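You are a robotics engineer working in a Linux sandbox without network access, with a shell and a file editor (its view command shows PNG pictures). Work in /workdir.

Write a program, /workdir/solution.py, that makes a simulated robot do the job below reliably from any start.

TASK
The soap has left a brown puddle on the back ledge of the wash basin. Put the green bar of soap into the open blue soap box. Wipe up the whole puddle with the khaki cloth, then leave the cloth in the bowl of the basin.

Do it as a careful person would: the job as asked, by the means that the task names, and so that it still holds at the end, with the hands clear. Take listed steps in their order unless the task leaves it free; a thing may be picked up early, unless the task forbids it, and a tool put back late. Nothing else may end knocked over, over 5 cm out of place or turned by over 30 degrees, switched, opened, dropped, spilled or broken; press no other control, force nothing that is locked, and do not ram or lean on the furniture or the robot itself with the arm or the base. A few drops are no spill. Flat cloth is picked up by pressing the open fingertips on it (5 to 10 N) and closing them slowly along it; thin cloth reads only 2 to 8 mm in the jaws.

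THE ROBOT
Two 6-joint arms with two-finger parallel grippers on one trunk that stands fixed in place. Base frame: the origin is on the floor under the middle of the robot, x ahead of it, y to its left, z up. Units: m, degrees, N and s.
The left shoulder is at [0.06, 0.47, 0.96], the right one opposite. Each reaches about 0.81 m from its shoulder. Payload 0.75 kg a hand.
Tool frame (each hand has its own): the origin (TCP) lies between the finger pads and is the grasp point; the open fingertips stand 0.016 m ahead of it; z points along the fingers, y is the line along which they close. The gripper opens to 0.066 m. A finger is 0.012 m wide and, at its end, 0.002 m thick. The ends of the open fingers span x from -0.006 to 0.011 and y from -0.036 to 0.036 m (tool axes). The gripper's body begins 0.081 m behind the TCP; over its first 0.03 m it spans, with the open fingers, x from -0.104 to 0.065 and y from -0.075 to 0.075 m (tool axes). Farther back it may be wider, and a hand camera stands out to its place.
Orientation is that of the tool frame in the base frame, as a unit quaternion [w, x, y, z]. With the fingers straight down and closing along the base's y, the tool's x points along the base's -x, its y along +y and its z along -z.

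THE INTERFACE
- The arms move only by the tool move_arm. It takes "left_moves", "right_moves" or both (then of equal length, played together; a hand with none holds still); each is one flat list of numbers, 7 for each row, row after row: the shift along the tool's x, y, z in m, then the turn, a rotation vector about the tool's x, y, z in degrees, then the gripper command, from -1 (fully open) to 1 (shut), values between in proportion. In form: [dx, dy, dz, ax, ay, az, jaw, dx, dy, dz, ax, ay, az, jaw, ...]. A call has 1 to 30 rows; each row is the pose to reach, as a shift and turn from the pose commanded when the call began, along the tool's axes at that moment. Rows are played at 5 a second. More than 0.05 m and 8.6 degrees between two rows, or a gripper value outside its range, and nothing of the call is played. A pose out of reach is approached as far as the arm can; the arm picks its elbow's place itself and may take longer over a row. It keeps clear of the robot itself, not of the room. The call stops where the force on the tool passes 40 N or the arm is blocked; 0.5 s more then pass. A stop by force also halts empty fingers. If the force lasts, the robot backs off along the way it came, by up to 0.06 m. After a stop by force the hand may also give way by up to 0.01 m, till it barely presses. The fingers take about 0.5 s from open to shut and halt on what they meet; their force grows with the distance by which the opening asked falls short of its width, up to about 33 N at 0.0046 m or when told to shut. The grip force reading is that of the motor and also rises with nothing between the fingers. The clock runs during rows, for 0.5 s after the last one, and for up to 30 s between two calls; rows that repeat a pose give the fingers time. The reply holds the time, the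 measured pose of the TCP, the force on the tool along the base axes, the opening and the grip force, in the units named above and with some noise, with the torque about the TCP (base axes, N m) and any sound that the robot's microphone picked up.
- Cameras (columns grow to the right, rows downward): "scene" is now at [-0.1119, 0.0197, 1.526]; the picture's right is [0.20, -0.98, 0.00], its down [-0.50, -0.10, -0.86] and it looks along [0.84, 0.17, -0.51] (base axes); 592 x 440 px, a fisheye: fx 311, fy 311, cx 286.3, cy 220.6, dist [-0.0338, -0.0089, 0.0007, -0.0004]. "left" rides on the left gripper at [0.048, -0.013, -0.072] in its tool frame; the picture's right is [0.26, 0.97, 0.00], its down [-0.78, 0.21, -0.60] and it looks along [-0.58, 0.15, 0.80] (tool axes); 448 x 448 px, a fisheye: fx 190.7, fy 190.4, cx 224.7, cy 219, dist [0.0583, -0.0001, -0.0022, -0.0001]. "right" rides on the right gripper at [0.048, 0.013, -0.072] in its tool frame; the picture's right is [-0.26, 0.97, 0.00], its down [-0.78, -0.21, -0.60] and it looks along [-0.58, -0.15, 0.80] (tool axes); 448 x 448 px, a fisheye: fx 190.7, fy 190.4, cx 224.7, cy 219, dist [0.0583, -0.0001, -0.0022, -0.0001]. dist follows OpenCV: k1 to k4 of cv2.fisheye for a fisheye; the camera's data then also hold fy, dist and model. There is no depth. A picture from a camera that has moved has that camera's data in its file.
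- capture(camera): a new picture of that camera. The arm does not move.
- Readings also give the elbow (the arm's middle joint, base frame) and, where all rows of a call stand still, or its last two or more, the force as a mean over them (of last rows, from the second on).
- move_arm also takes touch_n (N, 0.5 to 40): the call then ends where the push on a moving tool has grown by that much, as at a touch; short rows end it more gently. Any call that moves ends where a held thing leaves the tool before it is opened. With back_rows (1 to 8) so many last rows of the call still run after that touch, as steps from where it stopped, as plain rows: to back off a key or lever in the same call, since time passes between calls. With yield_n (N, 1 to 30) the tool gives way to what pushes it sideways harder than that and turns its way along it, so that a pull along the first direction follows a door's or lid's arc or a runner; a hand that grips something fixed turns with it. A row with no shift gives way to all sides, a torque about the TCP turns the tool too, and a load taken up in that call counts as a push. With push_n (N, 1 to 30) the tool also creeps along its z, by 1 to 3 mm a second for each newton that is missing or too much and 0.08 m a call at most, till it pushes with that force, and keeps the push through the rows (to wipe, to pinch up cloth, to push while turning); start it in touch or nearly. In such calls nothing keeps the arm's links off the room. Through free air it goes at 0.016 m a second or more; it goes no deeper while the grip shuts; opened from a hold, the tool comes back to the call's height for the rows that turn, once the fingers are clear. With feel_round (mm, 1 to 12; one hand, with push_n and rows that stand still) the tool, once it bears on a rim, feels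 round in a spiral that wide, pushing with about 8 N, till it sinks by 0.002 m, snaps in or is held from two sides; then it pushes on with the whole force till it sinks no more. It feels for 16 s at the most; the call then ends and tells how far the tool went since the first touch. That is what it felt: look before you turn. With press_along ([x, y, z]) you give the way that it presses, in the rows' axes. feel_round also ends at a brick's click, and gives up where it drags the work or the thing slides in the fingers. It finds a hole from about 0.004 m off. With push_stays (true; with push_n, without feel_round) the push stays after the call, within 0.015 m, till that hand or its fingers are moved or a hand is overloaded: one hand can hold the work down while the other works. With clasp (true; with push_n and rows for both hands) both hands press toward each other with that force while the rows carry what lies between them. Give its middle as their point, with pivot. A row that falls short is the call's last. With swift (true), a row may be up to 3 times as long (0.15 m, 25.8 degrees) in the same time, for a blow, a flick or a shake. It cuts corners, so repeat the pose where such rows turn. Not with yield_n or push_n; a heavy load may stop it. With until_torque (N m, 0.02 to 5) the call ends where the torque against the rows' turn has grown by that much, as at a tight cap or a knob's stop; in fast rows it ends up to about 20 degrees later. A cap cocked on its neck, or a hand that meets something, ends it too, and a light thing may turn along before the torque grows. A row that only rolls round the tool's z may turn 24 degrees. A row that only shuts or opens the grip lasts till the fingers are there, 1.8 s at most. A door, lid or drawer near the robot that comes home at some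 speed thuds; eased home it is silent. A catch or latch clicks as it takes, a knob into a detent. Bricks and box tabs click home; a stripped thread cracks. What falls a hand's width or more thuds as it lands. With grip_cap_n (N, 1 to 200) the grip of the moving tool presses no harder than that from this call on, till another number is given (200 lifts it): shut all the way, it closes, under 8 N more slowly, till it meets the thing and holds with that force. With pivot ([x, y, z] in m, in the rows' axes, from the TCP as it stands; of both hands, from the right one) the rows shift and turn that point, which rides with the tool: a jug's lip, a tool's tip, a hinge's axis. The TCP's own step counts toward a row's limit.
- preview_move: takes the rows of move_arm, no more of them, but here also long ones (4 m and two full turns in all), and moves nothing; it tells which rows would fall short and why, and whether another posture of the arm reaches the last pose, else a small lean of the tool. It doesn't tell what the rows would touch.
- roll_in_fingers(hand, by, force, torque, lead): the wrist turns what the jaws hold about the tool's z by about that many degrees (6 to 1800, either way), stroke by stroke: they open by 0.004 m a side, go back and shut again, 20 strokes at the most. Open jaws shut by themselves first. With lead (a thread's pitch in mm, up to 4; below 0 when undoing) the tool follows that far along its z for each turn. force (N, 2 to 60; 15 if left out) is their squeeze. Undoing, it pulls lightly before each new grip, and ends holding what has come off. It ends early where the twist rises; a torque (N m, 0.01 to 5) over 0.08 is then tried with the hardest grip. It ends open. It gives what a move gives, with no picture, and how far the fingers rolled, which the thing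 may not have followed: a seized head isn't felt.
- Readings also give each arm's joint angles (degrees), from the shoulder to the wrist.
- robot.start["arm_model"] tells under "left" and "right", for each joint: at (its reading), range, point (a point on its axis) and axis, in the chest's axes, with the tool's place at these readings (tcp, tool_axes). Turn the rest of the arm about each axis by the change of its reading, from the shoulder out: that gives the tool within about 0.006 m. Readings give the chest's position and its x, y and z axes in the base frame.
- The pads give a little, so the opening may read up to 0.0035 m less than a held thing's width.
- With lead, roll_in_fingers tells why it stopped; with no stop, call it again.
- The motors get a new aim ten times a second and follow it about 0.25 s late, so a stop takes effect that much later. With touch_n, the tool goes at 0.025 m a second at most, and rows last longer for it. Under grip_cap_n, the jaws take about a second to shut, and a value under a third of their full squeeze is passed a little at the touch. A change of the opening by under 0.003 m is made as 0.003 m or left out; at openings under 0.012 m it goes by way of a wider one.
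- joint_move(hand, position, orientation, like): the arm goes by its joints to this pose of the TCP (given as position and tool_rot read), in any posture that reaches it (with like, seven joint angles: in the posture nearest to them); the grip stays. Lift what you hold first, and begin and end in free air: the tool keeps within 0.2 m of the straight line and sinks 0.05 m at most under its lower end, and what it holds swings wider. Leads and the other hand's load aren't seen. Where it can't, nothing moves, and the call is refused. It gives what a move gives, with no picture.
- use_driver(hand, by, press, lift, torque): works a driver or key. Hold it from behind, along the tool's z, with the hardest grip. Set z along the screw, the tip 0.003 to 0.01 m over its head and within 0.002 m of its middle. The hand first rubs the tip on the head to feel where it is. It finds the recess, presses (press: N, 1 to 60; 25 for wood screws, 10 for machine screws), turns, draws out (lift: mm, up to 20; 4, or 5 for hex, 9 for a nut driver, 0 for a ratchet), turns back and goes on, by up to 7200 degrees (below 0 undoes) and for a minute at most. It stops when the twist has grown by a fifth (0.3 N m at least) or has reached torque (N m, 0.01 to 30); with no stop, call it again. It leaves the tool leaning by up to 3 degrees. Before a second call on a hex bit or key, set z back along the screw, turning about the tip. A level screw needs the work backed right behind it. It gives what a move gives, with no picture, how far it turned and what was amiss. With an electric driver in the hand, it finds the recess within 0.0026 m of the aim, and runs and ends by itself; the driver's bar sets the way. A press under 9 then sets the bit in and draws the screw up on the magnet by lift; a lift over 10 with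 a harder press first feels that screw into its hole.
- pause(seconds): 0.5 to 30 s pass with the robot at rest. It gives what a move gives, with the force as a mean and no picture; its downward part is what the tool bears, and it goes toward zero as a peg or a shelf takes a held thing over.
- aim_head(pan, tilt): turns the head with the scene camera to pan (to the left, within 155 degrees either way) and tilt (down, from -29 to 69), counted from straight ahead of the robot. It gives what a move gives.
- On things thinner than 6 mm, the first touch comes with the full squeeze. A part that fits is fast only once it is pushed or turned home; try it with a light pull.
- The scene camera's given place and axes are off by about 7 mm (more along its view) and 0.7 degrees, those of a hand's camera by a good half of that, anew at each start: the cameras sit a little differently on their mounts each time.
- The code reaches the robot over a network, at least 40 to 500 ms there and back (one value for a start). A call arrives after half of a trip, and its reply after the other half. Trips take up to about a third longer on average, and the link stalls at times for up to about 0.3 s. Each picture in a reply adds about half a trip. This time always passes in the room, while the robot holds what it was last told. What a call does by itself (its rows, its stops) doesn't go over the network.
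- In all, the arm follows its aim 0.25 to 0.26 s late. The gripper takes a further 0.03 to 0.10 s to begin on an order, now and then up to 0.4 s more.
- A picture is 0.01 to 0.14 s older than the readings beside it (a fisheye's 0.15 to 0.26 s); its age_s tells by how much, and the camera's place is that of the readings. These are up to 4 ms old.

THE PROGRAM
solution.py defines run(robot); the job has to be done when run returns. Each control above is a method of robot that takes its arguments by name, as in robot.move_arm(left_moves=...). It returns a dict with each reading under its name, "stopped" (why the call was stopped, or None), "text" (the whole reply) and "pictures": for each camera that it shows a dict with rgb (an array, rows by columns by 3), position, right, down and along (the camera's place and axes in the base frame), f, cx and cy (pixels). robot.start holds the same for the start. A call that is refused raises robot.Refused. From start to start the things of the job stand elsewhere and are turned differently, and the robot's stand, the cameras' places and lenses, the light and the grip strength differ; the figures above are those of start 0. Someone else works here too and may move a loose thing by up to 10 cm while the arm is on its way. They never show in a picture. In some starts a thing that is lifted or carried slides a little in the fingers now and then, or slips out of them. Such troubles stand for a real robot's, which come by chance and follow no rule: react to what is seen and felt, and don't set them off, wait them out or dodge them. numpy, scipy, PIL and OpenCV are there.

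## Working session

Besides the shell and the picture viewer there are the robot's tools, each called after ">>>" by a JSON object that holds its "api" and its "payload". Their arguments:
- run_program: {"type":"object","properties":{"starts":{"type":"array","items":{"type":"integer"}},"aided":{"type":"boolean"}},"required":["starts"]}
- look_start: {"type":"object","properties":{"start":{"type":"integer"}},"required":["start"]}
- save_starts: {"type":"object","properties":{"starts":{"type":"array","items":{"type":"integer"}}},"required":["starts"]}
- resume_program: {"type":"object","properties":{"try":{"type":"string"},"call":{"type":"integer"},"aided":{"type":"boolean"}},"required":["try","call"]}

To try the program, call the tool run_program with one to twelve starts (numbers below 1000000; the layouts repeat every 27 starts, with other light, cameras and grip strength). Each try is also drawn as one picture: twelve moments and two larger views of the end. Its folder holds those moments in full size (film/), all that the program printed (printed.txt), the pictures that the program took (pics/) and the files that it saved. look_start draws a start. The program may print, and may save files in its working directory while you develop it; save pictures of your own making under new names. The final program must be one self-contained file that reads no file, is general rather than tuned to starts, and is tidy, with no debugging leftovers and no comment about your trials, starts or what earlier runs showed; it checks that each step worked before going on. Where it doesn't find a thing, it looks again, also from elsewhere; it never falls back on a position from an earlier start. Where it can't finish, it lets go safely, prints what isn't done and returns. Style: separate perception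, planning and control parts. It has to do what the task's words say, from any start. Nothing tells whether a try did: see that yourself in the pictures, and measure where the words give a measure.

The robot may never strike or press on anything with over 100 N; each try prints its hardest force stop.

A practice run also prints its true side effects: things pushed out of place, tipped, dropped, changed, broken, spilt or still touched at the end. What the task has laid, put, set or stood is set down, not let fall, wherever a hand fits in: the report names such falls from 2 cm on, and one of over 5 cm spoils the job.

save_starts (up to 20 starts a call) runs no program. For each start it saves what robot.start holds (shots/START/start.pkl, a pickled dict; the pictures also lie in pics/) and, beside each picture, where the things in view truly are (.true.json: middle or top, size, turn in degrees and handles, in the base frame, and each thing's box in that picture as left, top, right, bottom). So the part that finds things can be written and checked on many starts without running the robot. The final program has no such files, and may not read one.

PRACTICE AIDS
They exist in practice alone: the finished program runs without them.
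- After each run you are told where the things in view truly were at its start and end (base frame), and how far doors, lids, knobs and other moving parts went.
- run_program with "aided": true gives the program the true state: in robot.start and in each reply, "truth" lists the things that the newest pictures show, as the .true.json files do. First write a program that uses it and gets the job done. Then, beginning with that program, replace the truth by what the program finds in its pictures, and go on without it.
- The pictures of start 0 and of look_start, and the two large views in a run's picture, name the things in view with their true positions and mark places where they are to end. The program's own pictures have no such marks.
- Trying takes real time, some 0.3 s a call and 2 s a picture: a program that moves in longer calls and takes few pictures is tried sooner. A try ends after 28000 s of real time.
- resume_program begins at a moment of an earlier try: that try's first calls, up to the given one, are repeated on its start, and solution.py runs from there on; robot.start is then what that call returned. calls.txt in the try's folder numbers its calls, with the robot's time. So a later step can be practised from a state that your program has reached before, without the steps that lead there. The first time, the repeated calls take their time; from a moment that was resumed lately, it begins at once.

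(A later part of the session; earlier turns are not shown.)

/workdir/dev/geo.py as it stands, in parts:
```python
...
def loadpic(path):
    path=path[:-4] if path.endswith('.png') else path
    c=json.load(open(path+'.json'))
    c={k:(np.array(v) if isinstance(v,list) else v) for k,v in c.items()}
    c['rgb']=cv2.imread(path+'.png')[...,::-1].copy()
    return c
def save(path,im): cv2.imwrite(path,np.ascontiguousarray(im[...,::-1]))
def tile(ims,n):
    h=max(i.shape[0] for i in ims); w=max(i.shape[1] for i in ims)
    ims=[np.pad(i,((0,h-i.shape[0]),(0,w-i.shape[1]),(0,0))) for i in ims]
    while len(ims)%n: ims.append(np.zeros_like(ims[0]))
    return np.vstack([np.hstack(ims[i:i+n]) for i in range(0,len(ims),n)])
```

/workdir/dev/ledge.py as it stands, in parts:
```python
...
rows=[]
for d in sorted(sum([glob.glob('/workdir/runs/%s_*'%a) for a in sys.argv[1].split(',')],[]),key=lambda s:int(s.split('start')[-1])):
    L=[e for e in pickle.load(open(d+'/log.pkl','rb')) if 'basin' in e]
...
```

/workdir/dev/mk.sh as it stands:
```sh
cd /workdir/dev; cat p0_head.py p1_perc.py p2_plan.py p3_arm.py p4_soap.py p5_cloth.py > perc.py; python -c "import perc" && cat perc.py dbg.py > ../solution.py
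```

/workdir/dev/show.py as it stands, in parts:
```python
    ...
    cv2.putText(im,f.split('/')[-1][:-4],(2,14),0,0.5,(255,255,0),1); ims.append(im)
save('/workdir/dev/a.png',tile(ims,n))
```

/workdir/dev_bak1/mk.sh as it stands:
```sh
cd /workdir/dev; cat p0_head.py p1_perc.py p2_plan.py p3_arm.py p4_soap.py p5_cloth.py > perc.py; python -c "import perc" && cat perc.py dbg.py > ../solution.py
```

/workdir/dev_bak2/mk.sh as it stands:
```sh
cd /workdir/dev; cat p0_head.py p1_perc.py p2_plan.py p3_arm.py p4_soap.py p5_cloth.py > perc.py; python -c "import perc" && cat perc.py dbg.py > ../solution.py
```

>>> {"api": "run_program", "payload": {"starts": [100,101,102,103,104,105,106,107,108,109,110,111]}}

```text
start 100: the program ran to its end; ended at 139 s after 76 calls; force stops 0; side effects: none; picture: runs/017_start100/film.png
truly, at the start (base frame, m): bar of soap middle [0.418, 0.057, 0.701], turned 73.0 degrees; blue soap box top [0.526, 0.123, 0.693], turned 93.0 degrees; khaki wiping cloth middle [0.671, -0.247, 0.854], its own corners [[0.607, -0.287, 0.854], [0.62, -0.31, 0.852], [0.625, -0.304, 0.858], [0.613, -0.285, 0.853]], 28% lying open; wash basin top [0.505, -0.347, 0.766], turned -90.0 degrees; basin tap lever middle [0.686, -0.347, 0.978], turned to 0.0 degrees (shut 0.0, open 90.0); soap box lid middle [0.68, -0.45, 1.122], turned -90.0 degrees; storage box lid middle [0.459, 0.096, 0.685], turned -79.0 degrees
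truly, at the end (base frame, m): bar of soap middle [0.528, 0.121, 0.706], turned 92.0 degrees; blue soap box top [0.528, 0.122, 0.693], turned 93.0 degrees; khaki wiping cloth middle [0.484, -0.358, 0.777], its own corners [[0.426, -0.401, 0.795], [0.451, -0.308, 0.773], [0.442, -0.315, 0.776], [0.434, -0.402, 0.784]], 18% lying open; wash basin top [0.505, -0.347, 0.766], turned -90.0 degrees; soap box lid middle [0.68, -0.45, 1.122], turned -90.0 degrees; basin tap lever middle [0.686, -0.347, 0.978], turned to 0.0 degrees (shut 0.0, open 90.0); storage box lid middle [0.459, 0.096, 0.685], turned -79.0 degrees; soap box middle [0.528, 0.122, 0.701], turned 93.0 degrees
truly, parts that move: basin tap lever turns from 0 (shut) to 90 (open) degrees: 0 at the start, 0 to 0 on the way, 0 at the end; peg jaw turns from 0 (shut) to 14 (open) degrees: -0 at the start, -0 to -0 on the way, -0 at the end; peg jaw turns from 0 (shut) to 14 (open) degrees: -0 at the start, -0 to -0 on the way, -0 at the end; peg jaw turns from 0 (shut) to 14 (open) degrees: -0 at the start, -0 to -0 on the way, -0 at the end; peg jaw turns from 0 (shut) to 14 (open) degrees: -0 at the start, -0 to -0 on the way, -0 at the end; peg jaw turns from 0 (shut) to 14 (open) degrees: -0 at the start, -0 to -0 on the way, -0 at the end; peg jaw turns from 0 (shut) to 14 (open) degrees: -0 at the start, -0 to -0 on the way, -0 at the end; peg jaw turns from 0 (shut) to 14 (open) degrees: -0 at the start, -0 to -0 on the way, -0 at the end
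Done.

start 101: the program ran to its end; ended at 173 s after 74 calls; force stops 0; side effects: none; picture: runs/017_start101/film.png
truly, at the start (base frame, m): bar of soap middle [0.328, 0.13, 0.702], turned 118.0 degrees; blue soap box top [0.462, 0.091, 0.691], turned 117.0 degrees; khaki wiping cloth middle [0.621, -0.247, 0.854], its own corners [[0.557, -0.287, 0.854], [0.569, -0.31, 0.852], [0.575, -0.304, 0.858], [0.563, -0.285, 0.853]], 28% lying open; wash basin top [0.455, -0.347, 0.766], turned -90.0 degrees; storage box lid middle [0.409, 0.096, 0.685], turned -79.0 degrees; soap box middle [0.462, 0.091, 0.699], turned 117.0 degrees; basin tap lever middle [0.636, -0.347, 0.978], turned to 0.0 degrees (shut 0.0, open 90.0); soap box lid middle [0.63, -0.45, 1.122], turned -90.0 degrees; storage box middle [0.409, 0.096, 0.622], turned -79.0 degrees
truly, at the end (base frame, m): bar of soap middle [0.46, 0.092, 0.704], turned 117.0 degrees; blue soap box top [0.462, 0.091, 0.691], turned 117.0 degrees; khaki wiping cloth middle [0.432, -0.353, 0.776], its own corners [[0.376, -0.4, 0.796], [0.376, -0.312, 0.789], [0.397, -0.321, 0.777], [0.383, -0.397, 0.783]], 20% lying open; wash basin top [0.455, -0.347, 0.766], turned -90.0 degrees; soap box lid middle [0.63, -0.45, 1.122], turned -90.0 degrees; basin tap lever middle [0.636, -0.347, 0.978], turned to 0.0 degrees (shut 0.0, open 90.0); storage box lid middle [0.409, 0.096, 0.685], turned -79.0 degrees; soap box middle [0.462, 0.091, 0.699], turned 117.0 degrees
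truly, parts that move: basin tap lever turns from 0 (shut) to 90 (open) degrees: 0 at the start, 0 to 0 on the way, 0 at the end; peg jaw turns from 0 (shut) to 14 (open) degrees: -0 at the start, -0 to -0 on the way, -0 at the end; peg jaw turns from 0 (shut) to 14 (open) degrees: -0 at the start, -0 to -0 on the way, -0 at the end; peg jaw turns from 0 (shut) to 14 (open) degrees: -0 at the start, -0 to -0 on the way, -0 at the end; peg jaw turns from 0 (shut) to 14 (open) degrees: -0 at the start, -0 to -0 on the way, -0 at the end; peg jaw turns from 0 (shut) to 14 (open) degrees: -0 at the start, -0 to -0 on the way, -0 at the end; peg jaw turns from 0 (shut) to 14 (open) degrees: -0 at the start, -0 to -0 on the way, -0 at the end; peg jaw turns from 0 (shut) to 14 (open) degrees: -0 at the start, -0 to -0 on the way, -0 at the end
Done.

start 102: the program ran to its end; ended at 157 s after 77 calls; force stops 0; side effects: none; picture: runs/017_start102/film.png
truly, at the start (base frame, m): bar of soap middle [0.376, 0.124, 0.702], turned 178.0 degrees; blue soap box top [0.495, 0.107, 0.691], turned 8.0 degrees; khaki wiping cloth middle [0.671, -0.247, 0.854], its own corners [[0.607, -0.287, 0.854], [0.619, -0.31, 0.852], [0.625, -0.304, 0.858], [0.613, -0.285, 0.853]], 28% lying open; wash basin top [0.505, -0.347, 0.766], turned -90.0 degrees; storage box lid middle [0.459, 0.096, 0.685], turned -79.0 degrees; soap box middle [0.495, 0.107, 0.699], turned 8.0 degrees; basin tap lever middle [0.686, -0.347, 0.978], turned to 0.0 degrees (shut 0.0, open 90.0); soap box lid middle [0.68, -0.45, 1.122], turned -90.0 degrees; storage box middle [0.459, 0.096, 0.622], turned -79.0 degrees; peg jaw middle [0.419, 0.067, 0.569], turned to -0.0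 degrees (shut 0.0, open 14.0); clothes peg middle [0.417, 0.085, 0.569], turned 13.0 degrees; clothes peg middle [0.424, 0.037, 0.569], turned 9.0 degrees; peg jaw middle [0.42, 0.092, 0.569], turned to -0.0 degrees (shut 0.0, open 14.0); clothes peg middle [0.409, 0.108, 0.569], turned 15.0 degrees; peg jaw middle [0.412, 0.115, 0.569], turned to -0.0 degrees (shut 0.0, open 14.0); clothes peg middle [0.402, 0.131, 0.569], turned 8.0 degrees
truly, at the end (base frame, m): bar of soap middle [0.495, 0.102, 0.704], turned -173.0 degrees; blue soap box top [0.495, 0.104, 0.691], turned 9.0 degrees; khaki wiping cloth middle [0.485, -0.367, 0.776], its own corners [[0.433, -0.421, 0.789], [0.477, -0.341, 0.763], [0.458, -0.42, 0.778], [0.447, -0.421, 0.78]], 19% lying open; wash basin top [0.505, -0.347, 0.766], turned -90.0 degrees; soap box lid middle [0.68, -0.45, 1.122], turned -90.0 degrees; basin tap lever middle [0.686, -0.347, 0.978], turned to 0.0 degrees (shut 0.0, open 90.0); storage box lid middle [0.459, 0.096, 0.685], turned -78.0 degrees; soap box middle [0.495, 0.104, 0.699], turned 9.0 degrees
truly, parts that move: basin tap lever turns from 0 (shut) to 90 (open) degrees: 0 at the start, 0 to 0 on the way, 0 at the end; peg jaw turns from 0 (shut) to 14 (open) degrees: -0 at the start, -0 to -0 on the way, -0 at the end; peg jaw turns from 0 (shut) to 14 (open) degrees: -0 at the start, -0 to -0 on the way, -0 at the end; peg jaw turns from 0 (shut) to 14 (open) degrees: -0 at the start, -0 to -0 on the way, -0 at the end; peg jaw turns from 0 (shut) to 14 (open) degrees: -0 at the start, -0 to -0 on the way, -0 at the end; peg jaw turns from 0 (shut) to 14 (open) degrees: -0 at the start, -0 to -0 on the way, -0 at the end; peg jaw turns from 0 (shut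) to 14 (open) degrees: -0 at the start, -0 to -0 on the way, -0 at the end; peg jaw turns from 0 (shut) to 14 (open) degrees: -0 at the start, -0 to -0 on the way, -0 at the end
Done.

start 103: the program ran to its end; ended at 145 s after 73 calls; force stops 1, the hardest at 40 N; side effects: none; picture: runs/017_start103/film.png
truly, at the start (base frame, m): bar of soap middle [0.418, 0.127, 0.701], turned 13.0 degrees; blue soap box top [0.52, 0.1, 0.691], turned -90.0 degrees; khaki wiping cloth middle [0.671, -0.247, 0.854], its own corners [[0.607, -0.287, 0.854], [0.619, -0.31, 0.852], [0.625, -0.304, 0.858], [0.613, -0.285, 0.853]], 28% lying open; wash basin top [0.505, -0.347, 0.766], turned -90.0 degrees; basin tap lever middle [0.686, -0.347, 0.978], turned to 0.0 degrees (shut 0.0, open 90.0); storage box lid middle [0.459, 0.096, 0.685], turned -79.0 degrees
truly, at the end (base frame, m): bar of soap middle [0.521, 0.099, 0.704], turned 91.0 degrees; blue soap box top [0.519, 0.1, 0.691], turned -90.0 degrees; khaki wiping cloth middle [0.493, -0.365, 0.775], its own corners [[0.439, -0.437, 0.788], [0.502, -0.348, 0.76], [0.499, -0.333, 0.762], [0.449, -0.438, 0.782]], 25% lying open; wash basin top [0.505, -0.347, 0.766], turned -90.0 degrees; soap box lid middle [0.68, -0.45, 1.122], turned -90.0 degrees; basin tap lever middle [0.686, -0.347, 0.978], turned to 0.0 degrees (shut 0.0, open 90.0); storage box lid middle [0.459, 0.096, 0.685], turned -79.0 degrees; soap box middle [0.519, 0.1, 0.699], turned -90.0 degrees
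truly, parts that move: basin tap lever turns from 0 (shut) to 90 (open) degrees: 0 at the start, 0 to 0 on the way, 0 at the end; peg jaw turns from 0 (shut) to 14 (open) degrees: -0 at the start, -0 to -0 on the way, -0 at the end; peg jaw turns from 0 (shut) to 14 (open) degrees: -0 at the start, -0 to -0 on the way, -0 at the end; peg jaw turns from 0 (shut) to 14 (open) degrees: -0 at the start, -0 to -0 on the way, -0 at the end; peg jaw turns from 0 (shut) to 14 (open) degrees: -0 at the start, -0 to -0 on the way, -0 at the end; peg jaw turns from 0 (shut) to 14 (open) degrees: -0 at the start, -0 to -0 on the way, -0 at the end; peg jaw turns from 0 (shut) to 14 (open) degrees: -0 at the start, -0 to -0 on the way, -0 at the end; peg jaw turns from 0 (shut) to 14 (open) degrees: -0 at the start, -0 to -0 on the way, -0 at the end
Done.

start 104: the program ran to its end; ended at 134 s after 74 calls; force stops 0; side effects: none; picture: runs/017_start104/film.png
truly, at the start (base frame, m): bar of soap middle [0.383, 0.123, 0.702], turned 17.0 degrees; blue soap box top [0.502, 0.093, 0.691], turned -91.0 degrees; khaki wiping cloth middle [0.671, -0.247, 0.854], its own corners [[0.607, -0.287, 0.854], [0.619, -0.31, 0.852], [0.625, -0.304, 0.858], [0.613, -0.285, 0.853]], 28% lying open; wash basin top [0.505, -0.347, 0.766], turned -90.0 degrees; basin tap lever middle [0.686, -0.347, 0.978], turned to 0.0 degrees (shut 0.0, open 90.0); soap box lid middle [0.68, -0.45, 1.122], turned -90.0 degrees; storage box lid middle [0.459, 0.096, 0.685], turned -79.0 degrees; soap box middle [0.502, 0.093, 0.699], turned -91.0 degrees
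truly, at the end (base frame, m): bar of soap middle [0.5, 0.095, 0.704], turned 90.0 degrees; blue soap box top [0.499, 0.094, 0.691], turned -91.0 degrees; khaki wiping cloth middle [0.499, -0.357, 0.776], its own corners [[0.451, -0.402, 0.776], [0.479, -0.417, 0.771], [0.48, -0.4, 0.772], [0.459, -0.399, 0.773]], 20% lying open; wash basin top [0.505, -0.347, 0.766], turned -90.0 degrees; soap box lid middle [0.68, -0.45, 1.122], turned -90.0 degrees; basin tap lever middle [0.686, -0.347, 0.978], turned to 0.0 degrees (shut 0.0, open 90.0); storage box lid middle [0.459, 0.096, 0.685], turned -79.0 degrees; soap box middle [0.499, 0.094, 0.699], turned -91.0 degrees
truly, parts that move: basin tap lever turns from 0 (shut) to 90 (open) degrees: 0 at the start, 0 to 0 on the way, 0 at the end; peg jaw turns from 0 (shut) to 14 (open) degrees: -0 at the start, -0 to -0 on the way, -0 at the end; peg jaw turns from 0 (shut) to 14 (open) degrees: -0 at the start, -0 to -0 on the way, -0 at the end; peg jaw turns from 0 (shut) to 14 (open) degrees: -0 at the start, -0 to -0 on the way, -0 at the end; peg jaw turns from 0 (shut) to 14 (open) degrees: -0 at the start, -0 to -0 on the way, -0 at the end; peg jaw turns from 0 (shut) to 14 (open) degrees: -0 at the start, -0 to -0 on the way, -0 at the end; peg jaw turns from 0 (shut) to 14 (open) degrees: -0 at the start, -0 to -0 on the way, -0 at the end; peg jaw turns from 0 (shut) to 14 (open) degrees: -0 at the start, -0 to -0 on the way, -0 at the end
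Done.

start 105: the program ran to its end; ended at 145 s after 72 calls; force stops 0; side effects: none; picture: runs/017_start105/film.png
truly, at the start (base frame, m): bar of soap middle [0.364, 0.116, 0.701], turned -122.0 degrees; blue soap box top [0.47, 0.1, 0.691], turned -90.0 degrees; khaki wiping cloth middle [0.621, -0.247, 0.854], its own corners [[0.557, -0.287, 0.854], [0.569, -0.31, 0.852], [0.575, -0.304, 0.858], [0.563, -0.285, 0.853]], 28% lying open; wash basin top [0.455, -0.347, 0.766], turned -90.0 degrees; storage box lid middle [0.409, 0.096, 0.685], turned -79.0 degrees; soap box middle [0.47, 0.1, 0.699], turned -90.0 degrees; basin tap lever middle [0.636, -0.347, 0.978], turned to 0.0 degrees (shut 0.0, open 90.0); soap box lid middle [0.63, -0.45, 1.122], turned -90.0 degrees; storage box middle [0.409, 0.096, 0.622], turned -79.0 degrees
truly, at the end (base frame, m): bar of soap middle [0.47, 0.099, 0.704], turned -89.0 degrees; blue soap box top [0.47, 0.1, 0.691], turned -90.0 degrees; khaki wiping cloth middle [0.436, -0.364, 0.778], its own corners [[0.383, -0.419, 0.79], [0.428, -0.342, 0.763], [0.393, -0.367, 0.775], [0.4, -0.423, 0.778]], 18% lying open; wash basin top [0.455, -0.347, 0.766], turned -90.0 degrees; soap box lid middle [0.63, -0.45, 1.122], turned -90.0 degrees; basin tap lever middle [0.636, -0.347, 0.978], turned to 0.0 degrees (shut 0.0, open 90.0); storage box lid middle [0.409, 0.096, 0.685], turned -79.0 degrees; soap box middle [0.47, 0.1, 0.699], turned -90.0 degrees
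truly, parts that move: basin tap lever turns from 0 (shut) to 90 (open) degrees: 0 at the start, 0 to 0 on the way, 0 at the end; peg jaw turns from 0 (shut) to 14 (open) degrees: -0 at the start, -0 to -0 on the way, -0 at the end; peg jaw turns from 0 (shut) to 14 (open) degrees: -0 at the start, -0 to -0 on the way, -0 at the end; peg jaw turns from 0 (shut) to 14 (open) degrees: -0 at the start, -0 to -0 on the way, -0 at the end; peg jaw turns from 0 (shut) to 14 (open) degrees: -0 at the start, -0 to -0 on the way, -0 at the end; peg jaw turns from 0 (shut) to 14 (open) degrees: -0 at the start, -0 to -0 on the way, -0 at the end; peg jaw turns from 0 (shut) to 14 (open) degrees: -0 at the start, -0 to -0 on the way, -0 at the end; peg jaw turns from 0 (shut) to 14 (open) degrees: -0 at the start, -0 to -0 on the way, -0 at the end
Done.

start 106: the program ran to its end; ended at 125 s after 76 calls; force stops 0; side effects: none; picture: runs/017_start106/film.png
truly, at the start (base frame, m): bar of soap middle [0.404, 0.033, 0.701], turned 36.0 degrees; blue soap box top [0.51, 0.107, 0.691], turned -104.0 degrees; khaki wiping cloth middle [0.671, -0.247, 0.854], its own corners [[0.607, -0.287, 0.854], [0.62, -0.31, 0.852], [0.625, -0.304, 0.858], [0.613, -0.285, 0.853]], 28% lying open; wash basin top [0.505, -0.347, 0.766], turned -90.0 degrees; basin tap lever middle [0.686, -0.347, 0.978], turned to 0.0 degrees (shut 0.0, open 90.0); storage box lid middle [0.459, 0.096, 0.685], turned -79.0 degrees; soap box lid middle [0.68, -0.45, 1.122], turned -90.0 degrees; soap box middle [0.51, 0.107, 0.699], turned -104.0 degrees
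truly, at the end (base frame, m): bar of soap middle [0.512, 0.106, 0.704], turned 78.0 degrees; blue soap box top [0.511, 0.106, 0.691], turned -103.0 degrees; khaki wiping cloth middle [0.504, -0.353, 0.775], its own corners [[0.442, -0.406, 0.781], [0.526, -0.364, 0.759], [0.515, -0.357, 0.76], [0.457, -0.41, 0.777]], 20% lying open; wash basin top [0.505, -0.347, 0.766], turned -90.0 degrees; soap box lid middle [0.68, -0.45, 1.122], turned -90.0 degrees; basin tap lever middle [0.686, -0.347, 0.978], turned to 0.0 degrees (shut 0.0, open 90.0); storage box lid middle [0.458, 0.096, 0.685], turned -79.0 degrees; soap box middle [0.511, 0.106, 0.699], turned -103.0 degrees
truly, parts that move: basin tap lever turns from 0 (shut) to 90 (open) degrees: 0 at the start, 0 to 0 on the way, 0 at the end; peg jaw turns from 0 (shut) to 14 (open) degrees: -0 at the start, -0 to -0 on the way, -0 at the end; peg jaw turns from 0 (shut) to 14 (open) degrees: -0 at the start, -0 to -0 on the way, -0 at the end; peg jaw turns from 0 (shut) to 14 (open) degrees: -0 at the start, -0 to -0 on the way, -0 at the end; peg jaw turns from 0 (shut) to 14 (open) degrees: -0 at the start, -0 to -0 on the way, -0 at the end; peg jaw turns from 0 (shut) to 14 (open) degrees: -0 at the start, -0 to -0 on the way, -0 at the end; peg jaw turns from 0 (shut) to 14 (open) degrees: -0 at the start, -0 to -0 on the way, -0 at the end; peg jaw turns from 0 (shut) to 14 (open) degrees: -0 at the start, -0 to -0 on the way, -0 at the end
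Done.

start 107: the program ran to its end; ended at 135 s after 72 calls; force stops 0; side effects: none; picture: runs/017_start107/film.png
truly, at the start (base frame, m): bar of soap middle [0.336, 0.093, 0.702], turned 5.0 degrees; blue soap box top [0.452, 0.12, 0.691], turned 107.0 degrees; khaki wiping cloth middle [0.621, -0.247, 0.854], its own corners [[0.557, -0.287, 0.854], [0.569, -0.31, 0.852], [0.575, -0.304, 0.858], [0.563, -0.285, 0.853]], 28% lying open; wash basin top [0.455, -0.347, 0.766], turned -90.0 degrees; storage box lid middle [0.409, 0.096, 0.685], turned -79.0 degrees; soap box middle [0.452, 0.12, 0.699], turned 107.0 degrees; basin tap lever middle [0.636, -0.347, 0.978], turned to 0.0 degrees (shut 0.0, open 90.0); soap box lid middle [0.63, -0.45, 1.122], turned -90.0 degrees; storage box middle [0.409, 0.096, 0.622], turned -79.0 degrees; clothes peg middle [0.374, 0.037, 0.569], turned 9.0 degrees; peg jaw middle [0.369, 0.067, 0.569], turned to -0.0 degrees (shut 0.0, open 14.0); clothes peg middle [0.367, 0.085, 0.569], turned 13.0 degrees; peg jaw middle [0.37, 0.092, 0.569], turned to -0.0 degrees (shut 0.0, open 14.0); clothes peg middle [0.359, 0.108, 0.569], turned 15.0 degrees; peg jaw middle [0.362, 0.115, 0.569], turned to -0.0 degrees (shut 0.0, open 14.0); clothes peg middle [0.352, 0.131, 0.569], turned 8.0 degrees
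truly, at the end (base frame, m): bar of soap middle [0.451, 0.122, 0.704], turned -70.0 degrees; blue soap box top [0.451, 0.12, 0.691], turned 108.0 degrees; khaki wiping cloth middle [0.45, -0.368, 0.774], its own corners [[0.389, -0.403, 0.78], [0.45, -0.367, 0.761], [0.405, -0.406, 0.778], [0.394, -0.397, 0.777]], 20% lying open; wash basin top [0.455, -0.347, 0.766], turned -90.0 degrees; soap box lid middle [0.63, -0.45, 1.122], turned -90.0 degrees; basin tap lever middle [0.636, -0.347, 0.978], turned to 0.0 degrees (shut 0.0, open 90.0); soap box middle [0.451, 0.12, 0.699], turned 108.0 degrees; storage box lid middle [0.409, 0.096, 0.685], turned -78.0 degrees
truly, parts that move: basin tap lever turns from 0 (shut) to 90 (open) degrees: 0 at the start, 0 to 0 on the way, 0 at the end; peg jaw turns from 0 (shut) to 14 (open) degrees: -0 at the start, -0 to -0 on the way, -0 at the end; peg jaw turns from 0 (shut) to 14 (open) degrees: -0 at the start, -0 to -0 on the way, -0 at the end; peg jaw turns from 0 (shut) to 14 (open) degrees: -0 at the start, -0 to -0 on the way, -0 at the end; peg jaw turns from 0 (shut) to 14 (open) degrees: -0 at the start, -0 to -0 on the way, -0 at the end; peg jaw turns from 0 (shut) to 14 (open) degrees: -0 at the start, -0 to -0 on the way, -0 at the end; peg jaw turns from 0 (shut) to 14 (open) degrees: -0 at the start, -0 to -0 on the way, -0 at the end; peg jaw turns from 0 (shut) to 14 (open) degrees: -0 at the start, -0 to -0 on the way, -0 at the end
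Done.

start 108: the program ran to its end; ended at 146 s after 76 calls; force stops 0; side effects: none; picture: runs/017_start108/film.png
truly, at the start (base frame, m): bar of soap middle [0.39, 0.043, 0.702], turned 152.0 degrees; blue soap box top [0.526, 0.109, 0.693], turned -100.0 degrees; khaki wiping cloth middle [0.671, -0.247, 0.854], its own corners [[0.607, -0.287, 0.854], [0.62, -0.31, 0.852], [0.625, -0.304, 0.858], [0.613, -0.285, 0.853]], 28% lying open; wash basin top [0.505, -0.347, 0.766], turned -90.0 degrees; basin tap lever middle [0.686, -0.347, 0.978], turned to 0.0 degrees (shut 0.0, open 90.0); soap box lid middle [0.68, -0.45, 1.122], turned -90.0 degrees; storage box lid middle [0.459, 0.096, 0.685], turned -79.0 degrees; soap box middle [0.526, 0.109, 0.701], turned -100.0 degrees; storage box middle [0.459, 0.096, 0.622], turned -79.0 degrees; clothes peg middle [0.409, 0.109, 0.569], turned 15.0 degrees; peg jaw middle [0.412, 0.115, 0.569], turned to -0.0 degrees (shut 0.0, open 14.0)
truly, at the end (base frame, m): bar of soap middle [0.524, 0.11, 0.706], turned 81.0 degrees; blue soap box top [0.523, 0.11, 0.693], turned -99.0 degrees; khaki wiping cloth middle [0.486, -0.362, 0.778], its own corners [[0.44, -0.427, 0.801], [0.466, -0.304, 0.773], [0.457, -0.378, 0.772], [0.451, -0.389, 0.778]], 19% lying open; wash basin top [0.505, -0.347, 0.766], turned -90.0 degrees; soap box lid middle [0.68, -0.45, 1.122], turned -90.0 degrees; basin tap lever middle [0.686, -0.347, 0.978], turned to 0.0 degrees (shut 0.0, open 90.0); storage box lid middle [0.459, 0.096, 0.685], turned -78.0 degrees; soap box middle [0.522, 0.11, 0.701], turned -99.0 degrees
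truly, parts that move: basin tap lever turns from 0 (shut) to 90 (open) degrees: 0 at the start, 0 to 0 on the way, 0 at the end; peg jaw turns from 0 (shut) to 14 (open) degrees: -0 at the start, -0 to -0 on the way, -0 at the end; peg jaw turns from 0 (shut) to 14 (open) degrees: -0 at the start, -0 to -0 on the way, -0 at the end; peg jaw turns from 0 (shut) to 14 (open) degrees: -0 at the start, -0 to -0 on the way, -0 at the end; peg jaw turns from 0 (shut) to 14 (open) degrees: -0 at the start, -0 to -0 on the way, -0 at the end; peg jaw turns from 0 (shut) to 14 (open) degrees: -0 at the start, -0 to -0 on the way, -0 at the end; peg jaw turns from 0 (shut) to 14 (open) degrees: -0 at the start, -0 to -0 on the way, -0 at the end; peg jaw turns from 0 (shut) to 14 (open) degrees: -0 at the start, -0 to -0 on the way, -0 at the end
Done.

start 109: the program ran to its end; ended at 136 s after 75 calls; force stops 0; side effects: none; picture: runs/017_start109/film.png
truly, at the start (base frame, m): bar of soap middle [0.36, 0.059, 0.701], turned 89.0 degrees; blue soap box top [0.474, 0.093, 0.691], turned -76.0 degrees; khaki wiping cloth middle [0.621, -0.247, 0.854], its own corners [[0.557, -0.287, 0.854], [0.57, -0.31, 0.852], [0.575, -0.304, 0.858], [0.563, -0.285, 0.853]], 28% lying open; wash basin top [0.455, -0.347, 0.766], turned -90.0 degrees; storage box lid middle [0.409, 0.096, 0.685], turned -79.0 degrees; basin tap lever middle [0.636, -0.347, 0.978], turned to 0.0 degrees (shut 0.0, open 90.0); soap box middle [0.474, 0.093, 0.699], turned -76.0 degrees; soap box lid middle [0.63, -0.45, 1.122], turned -90.0 degrees; storage box middle [0.409, 0.096, 0.622], turned -79.0 degrees; clothes peg middle [0.367, 0.086, 0.569], turned 13.0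 degrees; peg jaw middle [0.369, 0.067, 0.569], turned to -0.0 degrees (shut 0.0, open 14.0); clothes peg middle [0.374, 0.038, 0.569], turned 9.0 degrees
truly, at the end (base frame, m): bar of soap middle [0.475, 0.093, 0.704], turned 103.0 degrees; blue soap box top [0.478, 0.094, 0.691], turned -78.0 degrees; khaki wiping cloth middle [0.437, -0.364, 0.777], its own corners [[0.378, -0.399, 0.791], [0.387, -0.423, 0.787], [0.404, -0.411, 0.781], [0.387, -0.401, 0.783]], 20% lying open; wash basin top [0.455, -0.347, 0.766], turned -90.0 degrees; soap box lid middle [0.63, -0.45, 1.122], turned -90.0 degrees; basin tap lever middle [0.636, -0.347, 0.978], turned to 0.0 degrees (shut 0.0, open 90.0); storage box lid middle [0.409, 0.096, 0.685], turned -78.0 degrees; soap box middle [0.478, 0.094, 0.699], turned -78.0 degrees
truly, parts that move: basin tap lever turns from 0 (shut) to 90 (open) degrees: 0 at the start, 0 to 0 on the way, 0 at the end; peg jaw turns from 0 (shut) to 14 (open) degrees: -0 at the start, -0 to -0 on the way, -0 at the end; peg jaw turns from 0 (shut) to 14 (open) degrees: -0 at the start, -0 to -0 on the way, -0 at the end; peg jaw turns from 0 (shut) to 14 (open) degrees: -0 at the start, -0 to -0 on the way, -0 at the end; peg jaw turns from 0 (shut) to 14 (open) degrees: -0 at the start, -0 to -0 on the way, -0 at the end; peg jaw turns from 0 (shut) to 14 (open) degrees: -0 at the start, -0 to -0 on the way, -0 at the end; peg jaw turns from 0 (shut) to 14 (open) degrees: -0 at the start, -0 to -0 on the way, -0 at the end; peg jaw turns from 0 (shut) to 14 (open) degrees: -0 at the start, -0 to -0 on the way, -0 at the end
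Done.

start 110: the program ran to its end; ended at 150 s after 74 calls; force stops 0; side effects: none; picture: runs/017_start110/film.png
truly, at the start (base frame, m): bar of soap middle [0.382, 0.085, 0.701], turned 118.0 degrees; blue soap box top [0.528, 0.125, 0.694], turned -89.0 degrees; khaki wiping cloth middle [0.671, -0.247, 0.854], its own corners [[0.607, -0.287, 0.854], [0.62, -0.31, 0.852], [0.625, -0.304, 0.858], [0.613, -0.285, 0.853]], 28% lying open; wash basin top [0.505, -0.347, 0.766], turned -90.0 degrees; basin tap lever middle [0.686, -0.347, 0.978], turned to 0.0 degrees (shut 0.0, open 90.0); soap box lid middle [0.68, -0.45, 1.122], turned -90.0 degrees; storage box lid middle [0.459, 0.096, 0.685], turned -79.0 degrees
truly, at the end (base frame, m): bar of soap middle [0.527, 0.126, 0.706], turned 92.0 degrees; blue soap box top [0.528, 0.125, 0.693], turned -89.0 degrees; khaki wiping cloth middle [0.483, -0.378, 0.778], its own corners [[0.424, -0.418, 0.8], [0.475, -0.338, 0.764], [0.432, -0.363, 0.782], [0.435, -0.424, 0.789]], 19% lying open; wash basin top [0.505, -0.347, 0.766], turned -90.0 degrees; soap box lid middle [0.68, -0.45, 1.122], turned -90.0 degrees; basin tap lever middle [0.686, -0.347, 0.978], turned to 0.0 degrees (shut 0.0, open 90.0); storage box lid middle [0.459, 0.096, 0.685], turned -78.0 degrees; soap box middle [0.527, 0.125, 0.701], turned -89.0 degrees
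truly, parts that move: basin tap lever turns from 0 (shut) to 90 (open) degrees: 0 at the start, 0 to 0 on the way, 0 at the end; peg jaw turns from 0 (shut) to 14 (open) degrees: -0 at the start, -0 to -0 on the way, -0 at the end; peg jaw turns from 0 (shut) to 14 (open) degrees: -0 at the start, -0 to -0 on the way, -0 at the end; peg jaw turns from 0 (shut) to 14 (open) degrees: -0 at the start, -0 to -0 on the way, -0 at the end; peg jaw turns from 0 (shut) to 14 (open) degrees: -0 at the start, -0 to -0 on the way, -0 at the end; peg jaw turns from 0 (shut) to 14 (open) degrees: -0 at the start, -0 to -0 on the way, -0 at the end; peg jaw turns from 0 (shut) to 14 (open) degrees: -0 at the start, -0 to -0 on the way, -0 at the end; peg jaw turns from 0 (shut) to 14 (open) degrees: -0 at the start, -0 to -0 on the way, -0 at the end
Done.

start 111: the program ran to its end; ended at 139 s after 74 calls; force stops 0; side effects: none; picture: runs/017_start111/film.png
truly, at the start (base frame, m): bar of soap middle [0.387, 0.057, 0.701], turned 76.0 degrees; blue soap box top [0.515, 0.11, 0.693], turned -105.0 degrees; khaki wiping cloth middle [0.671, -0.247, 0.854], its own corners [[0.607, -0.287, 0.854], [0.619, -0.31, 0.852], [0.625, -0.304, 0.858], [0.613, -0.285, 0.853]], 28% lying open; wash basin top [0.505, -0.347, 0.766], turned -90.0 degrees; storage box lid middle [0.459, 0.096, 0.685], turned -79.0 degrees; soap box middle [0.515, 0.11, 0.701], turned -105.0 degrees; basin tap lever middle [0.686, -0.347, 0.978], turned to 0.0 degrees (shut 0.0, open 90.0); soap box lid middle [0.68, -0.45, 1.122], turned -90.0 degrees; storage box middle [0.459, 0.096, 0.622], turned -79.0 degrees; peg jaw middle [0.419, 0.067, 0.569], turned to -0.0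 degrees (shut 0.0, open 14.0); clothes peg middle [0.417, 0.085, 0.569], turned 13.0 degrees
truly, at the end (base frame, m): bar of soap middle [0.52, 0.106, 0.706], turned 76.0 degrees; blue soap box top [0.519, 0.108, 0.693], turned -104.0 degrees; khaki wiping cloth middle [0.487, -0.364, 0.78], its own corners [[0.431, -0.413, 0.791], [0.477, -0.338, 0.788], [0.433, -0.37, 0.78], [0.444, -0.391, 0.779]], 16% lying open; wash basin top [0.505, -0.347, 0.766], turned -90.0 degrees; soap box lid middle [0.68, -0.45, 1.122], turned -90.0 degrees; basin tap lever middle [0.686, -0.347, 0.978], turned to 0.0 degrees (shut 0.0, open 90.0); storage box lid middle [0.459, 0.096, 0.685], turned -79.0 degrees; soap box middle [0.519, 0.108, 0.701], turned -104.0 degrees
truly, parts that move: basin tap lever turns from 0 (shut) to 90 (open) degrees: 0 at the start, 0 to 0 on the way, 0 at the end; peg jaw turns from 0 (shut) to 14 (open) degrees: -0 at the start, -0 to -0 on the way, -0 at the end; peg jaw turns from 0 (shut) to 14 (open) degrees: -0 at the start, -0 to -0 on the way, -0 at the end; peg jaw turns from 0 (shut) to 14 (open) degrees: -0 at the start, -0 to -0 on the way, -0 at the end; peg jaw turns from 0 (shut) to 14 (open) degrees: -0 at the start, -0 to -0 on the way, -0 at the end; peg jaw turns from 0 (shut) to 14 (open) degrees: -0 at the start, -0 to -0 on the way, -0 at the end; peg jaw turns from 0 (shut) to 14 (open) degrees: -0 at the start, -0 to -0 on the way, -0 at the end; peg jaw turns from 0 (shut) to 14 (open) degrees: -0 at the start, -0 to -0 on the way, -0 at the end
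Done.
```

```bash
cd /workdir/dev; md5sum ../solution.py; cat > fin.py <<'P'
import sys,glob
from geo import *
ims=[]
for d in sorted(glob.glob('/workdir/runs/%s_*'%sys.argv[1])):
    f=[f for f in sorted(glob.glob(d+'/pics/*_right.png')) if '/000_' not in f]
    for g in (f[1],f[-1]):
        im=loadpic(g)['rgb'][20:280,30:330].astype(np.float32)
        m=im.mean(2,keepdims=True); im=np.clip(m+(im-m)*1.8,0,255).astype(np.uint8)
        im=cv2.resize(im,None,fx=0.9,fy=0.9,interpolation=cv2.INTER_AREA)
        cv2.putText(im,d.split('start')[-1]+' '+g.split('/')[-1][:3],(2,14),0,0.5,(255,255,0),1); ims.append(im)
save('/workdir/dev/a.png',tile(ims,6))
P
python fin.py 017; grep -n -i -B2 -A3 "stop" ../runs/017_start103/calls.txt | head; cat ../runs/017_start103/printed.txt; ls ../runs/017_start103/film; cat ../runs/017_start103/calls.txt | tr '\n' ';'
```

```text
1dd4647742cd9631a3c1688044f68812  ../solution.py
Done.
00_0s.png
01_12s.png
02_26s.png
03_40s.png
04_49s.png
05_60s.png
06_83s.png
07_95s.png
08_108s.png
09_121s.png
10_137s.png
11_145s.png
1 3.1 s move_arm;2 4.7 s aim_head;3 4.9 s capture;4 5.5 s capture;5 9.4 s move_arm;6 9.6 s capture;7 11.9 s move_arm;8 12.2 s capture;9 14.0 s move_arm;10 14.3 s capture;11 16.4 s move_arm;12 16.7 s capture;13 19.8 s move_arm;14 21.8 s move_arm;15 26.1 s move_arm;16 26.4 s capture;17 28.0 s move_arm;18 28.3 s capture;19 30.1 s move_arm;20 32.9 s move_arm;21 35.2 s move_arm;22 35.5 s capture;23 37.6 s move_arm;24 39.8 s move_arm;25 41.1 s move_arm;26 41.4 s capture;27 43.8 s move_arm;28 46.9 s move_arm;29 48.3 s aim_head;30 48.5 s capture;31 49.8 s move_arm;32 54.8 s move_arm;33 57.8 s move_arm;34 58.0 s capture;35 59.5 s move_arm;36 59.8 s capture;37 60.3 s capture;38 62.0 s move_arm;39 64.1 s move_arm;40 65.5 s move_arm;41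 65.7 s capture;42 67.8 s move_arm;43 69.4 s move_arm;44 72.1 s move_arm;45 82.9 s move_arm;46 84.8 s move_arm;47 86.2 s move_arm;48 88.7 s move_arm;49 90.5 s move_arm;50 92.2 s move_arm;51 95.2 s move_arm;52 98.3 s move_arm;53 101.3 s move_arm;54 104.5 s move_arm;55 107.6 s move_arm;56 110.8 s move_arm;57 112.8 s move_arm;58 114.3 s move_arm;59 115.9 s move_arm;60 116.1 s capture;61 118.6 s move_arm;62 121.4 s move_arm;63 123.8 s move_arm;64 125.5 s move_arm;65 129.3 s move_arm;66 132.1 s move_arm;67 132.4 s capture;68 135.9 s move_arm;69 137.3 s move_arm;70 137.5 s capture;71 140.0 s move_arm;72 141.6 s move_arm;73 145.3 s move_arm;
```

View /workdir/dev/a.png

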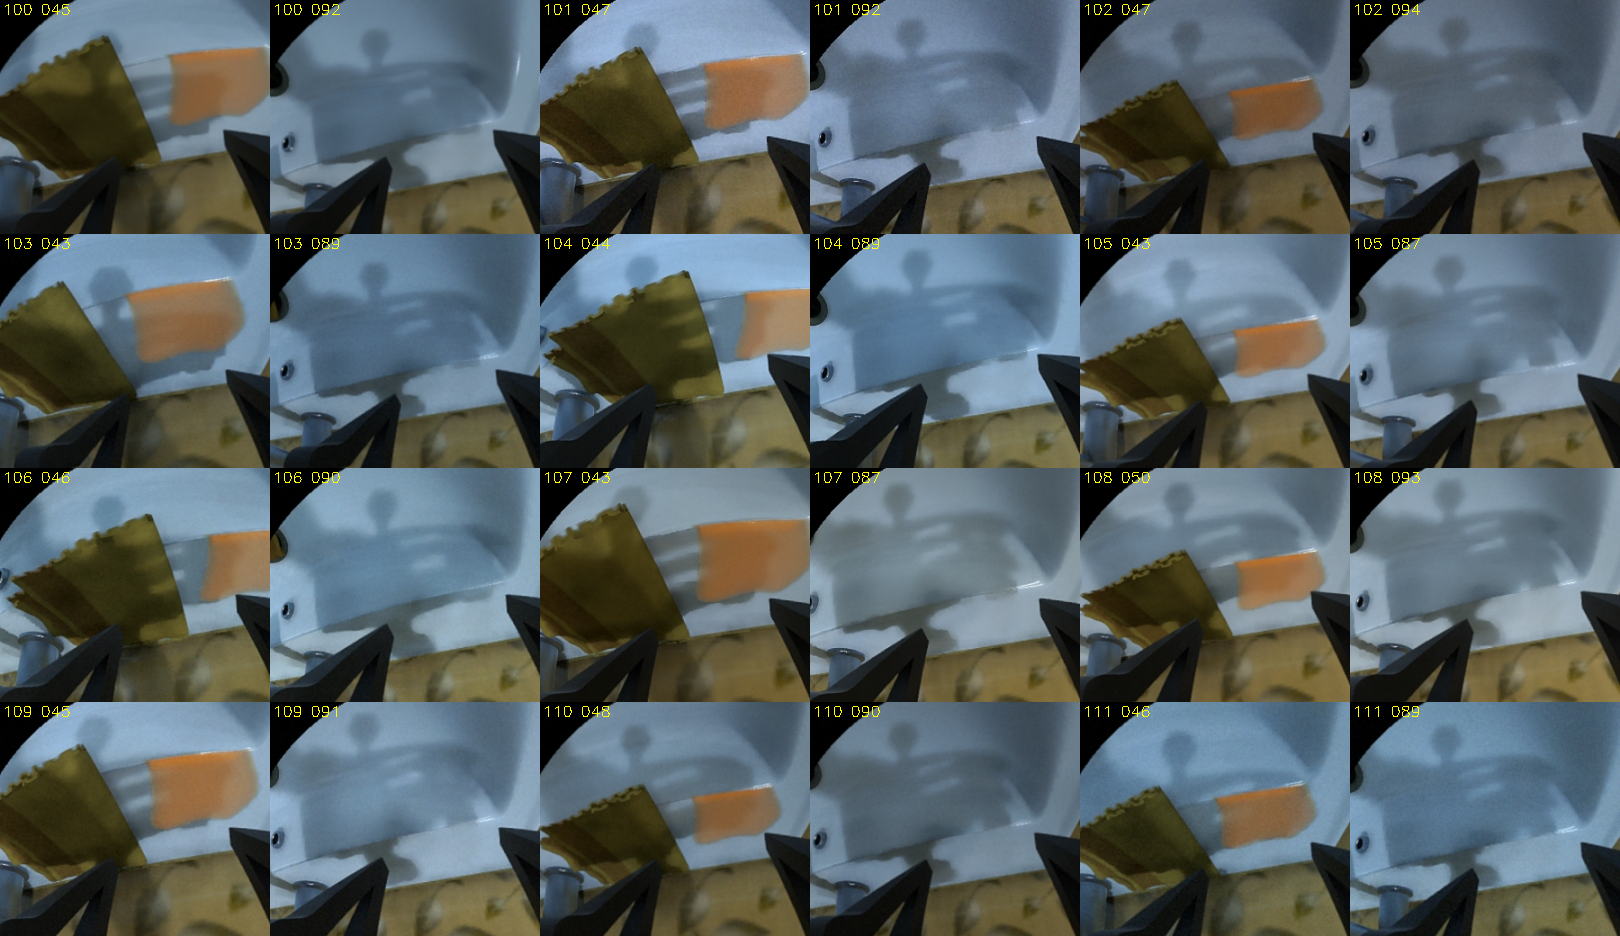

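View /workdir/runs/017_start103/film.png

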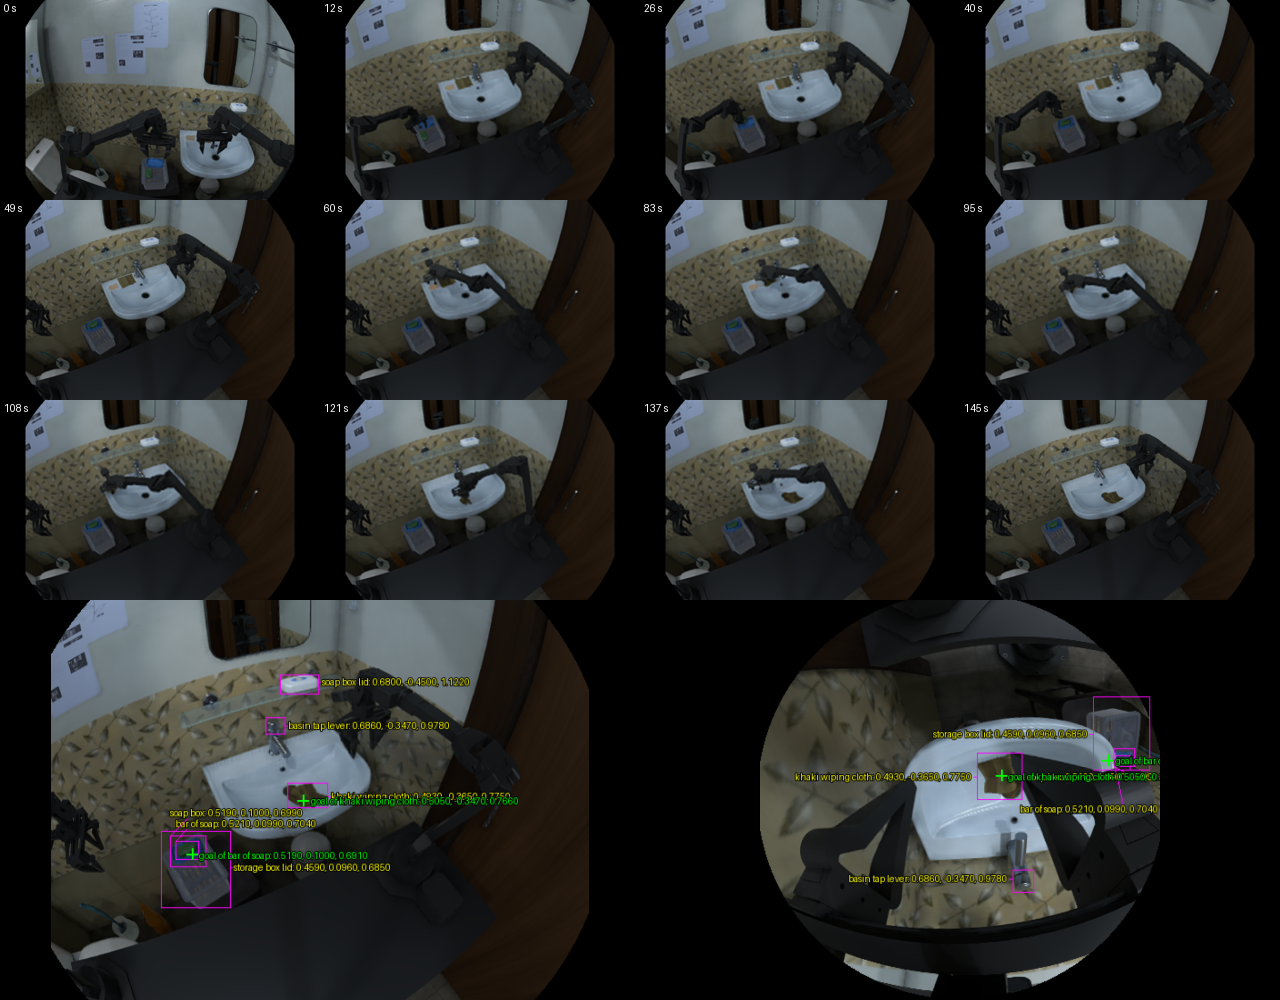

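```bash
cd /workdir/dev; cp ../solution.py final_v1.py; sh mk.sh; grep -h "stopped in\|passed its limit" ../runs/01[1-6]*/dbg.txt | cut -c1-200
```

```text
 16  22.1 move/travel                l n15 p[0.4188 0.1281 0.7458] o0.0000 F[ 4 -4 -1]  stopped in row 1 (left hand): the held thing left the tool; the commanded pose is now the measured o
 56 102.8 move/travel                l n 2 p[0.4279 0.0879 1.022 ] o0.0476 F[-12  10  -4]  stopped in row 2 (left hand): the force on the tool passed its limit at 40 N (the readings are from 
```

>>> {"api": "run_program", "payload": {"starts": [103], "aided": true}}

```text
start 103: the program ran to its end; ended at 150 s after 74 calls; force stops 0; side effects: none; picture: runs/018_start103/film.png
truly, at the start (base frame, m): bar of soap middle [0.418, 0.127, 0.701], turned 13.0 degrees; blue soap box top [0.52, 0.1, 0.691], turned -90.0 degrees; khaki wiping cloth middle [0.671, -0.247, 0.854], its own corners [[0.607, -0.287, 0.854], [0.619, -0.31, 0.852], [0.625, -0.304, 0.858], [0.613, -0.285, 0.853]], 28% lying open; wash basin top [0.505, -0.347, 0.766], turned -90.0 degrees; basin tap lever middle [0.686, -0.347, 0.978], turned to 0.0 degrees (shut 0.0, open 90.0); storage box lid middle [0.459, 0.096, 0.685], turned -79.0 degrees
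truly, at the end (base frame, m): bar of soap middle [0.52, 0.101, 0.704], turned 91.0 degrees; blue soap box top [0.518, 0.1, 0.691], turned -89.0 degrees; khaki wiping cloth middle [0.501, -0.367, 0.775], its own corners [[0.436, -0.409, 0.783], [0.478, -0.434, 0.775], [0.477, -0.42, 0.778], [0.447, -0.409, 0.777]], 18% lying open; wash basin top [0.505, -0.347, 0.766], turned -90.0 degrees; soap box lid middle [0.68, -0.45, 1.122], turned -90.0 degrees; basin tap lever middle [0.686, -0.347, 0.978], turned to 0.0 degrees (shut 0.0, open 90.0); storage box lid middle [0.459, 0.096, 0.685], turned -79.0 degrees; soap box middle [0.518, 0.1, 0.699], turned -89.0 degrees
truly, parts that move: basin tap lever turns from 0 (shut) to 90 (open) degrees: 0 at the start, 0 to 0 on the way, 0 at the end; peg jaw turns from 0 (shut) to 14 (open) degrees: -0 at the start, -0 to -0 on the way, -0 at the end; peg jaw turns from 0 (shut) to 14 (open) degrees: -0 at the start, -0 to -0 on the way, -0 at the end; peg jaw turns from 0 (shut) to 14 (open) degrees: -0 at the start, -0 to -0 on the way, -0 at the end; peg jaw turns from 0 (shut) to 14 (open) degrees: -0 at the start, -0 to -0 on the way, -0 at the end; peg jaw turns from 0 (shut) to 14 (open) degrees: -0 at the start, -0 to -0 on the way, -0 at the end; peg jaw turns from 0 (shut) to 14 (open) degrees: -0 at the start, -0 to -0 on the way, -0 at the end; peg jaw turns from 0 (shut) to 14 (open) degrees: -0 at the start, -0 to -0 on the way, -0 at the end
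Done.
```

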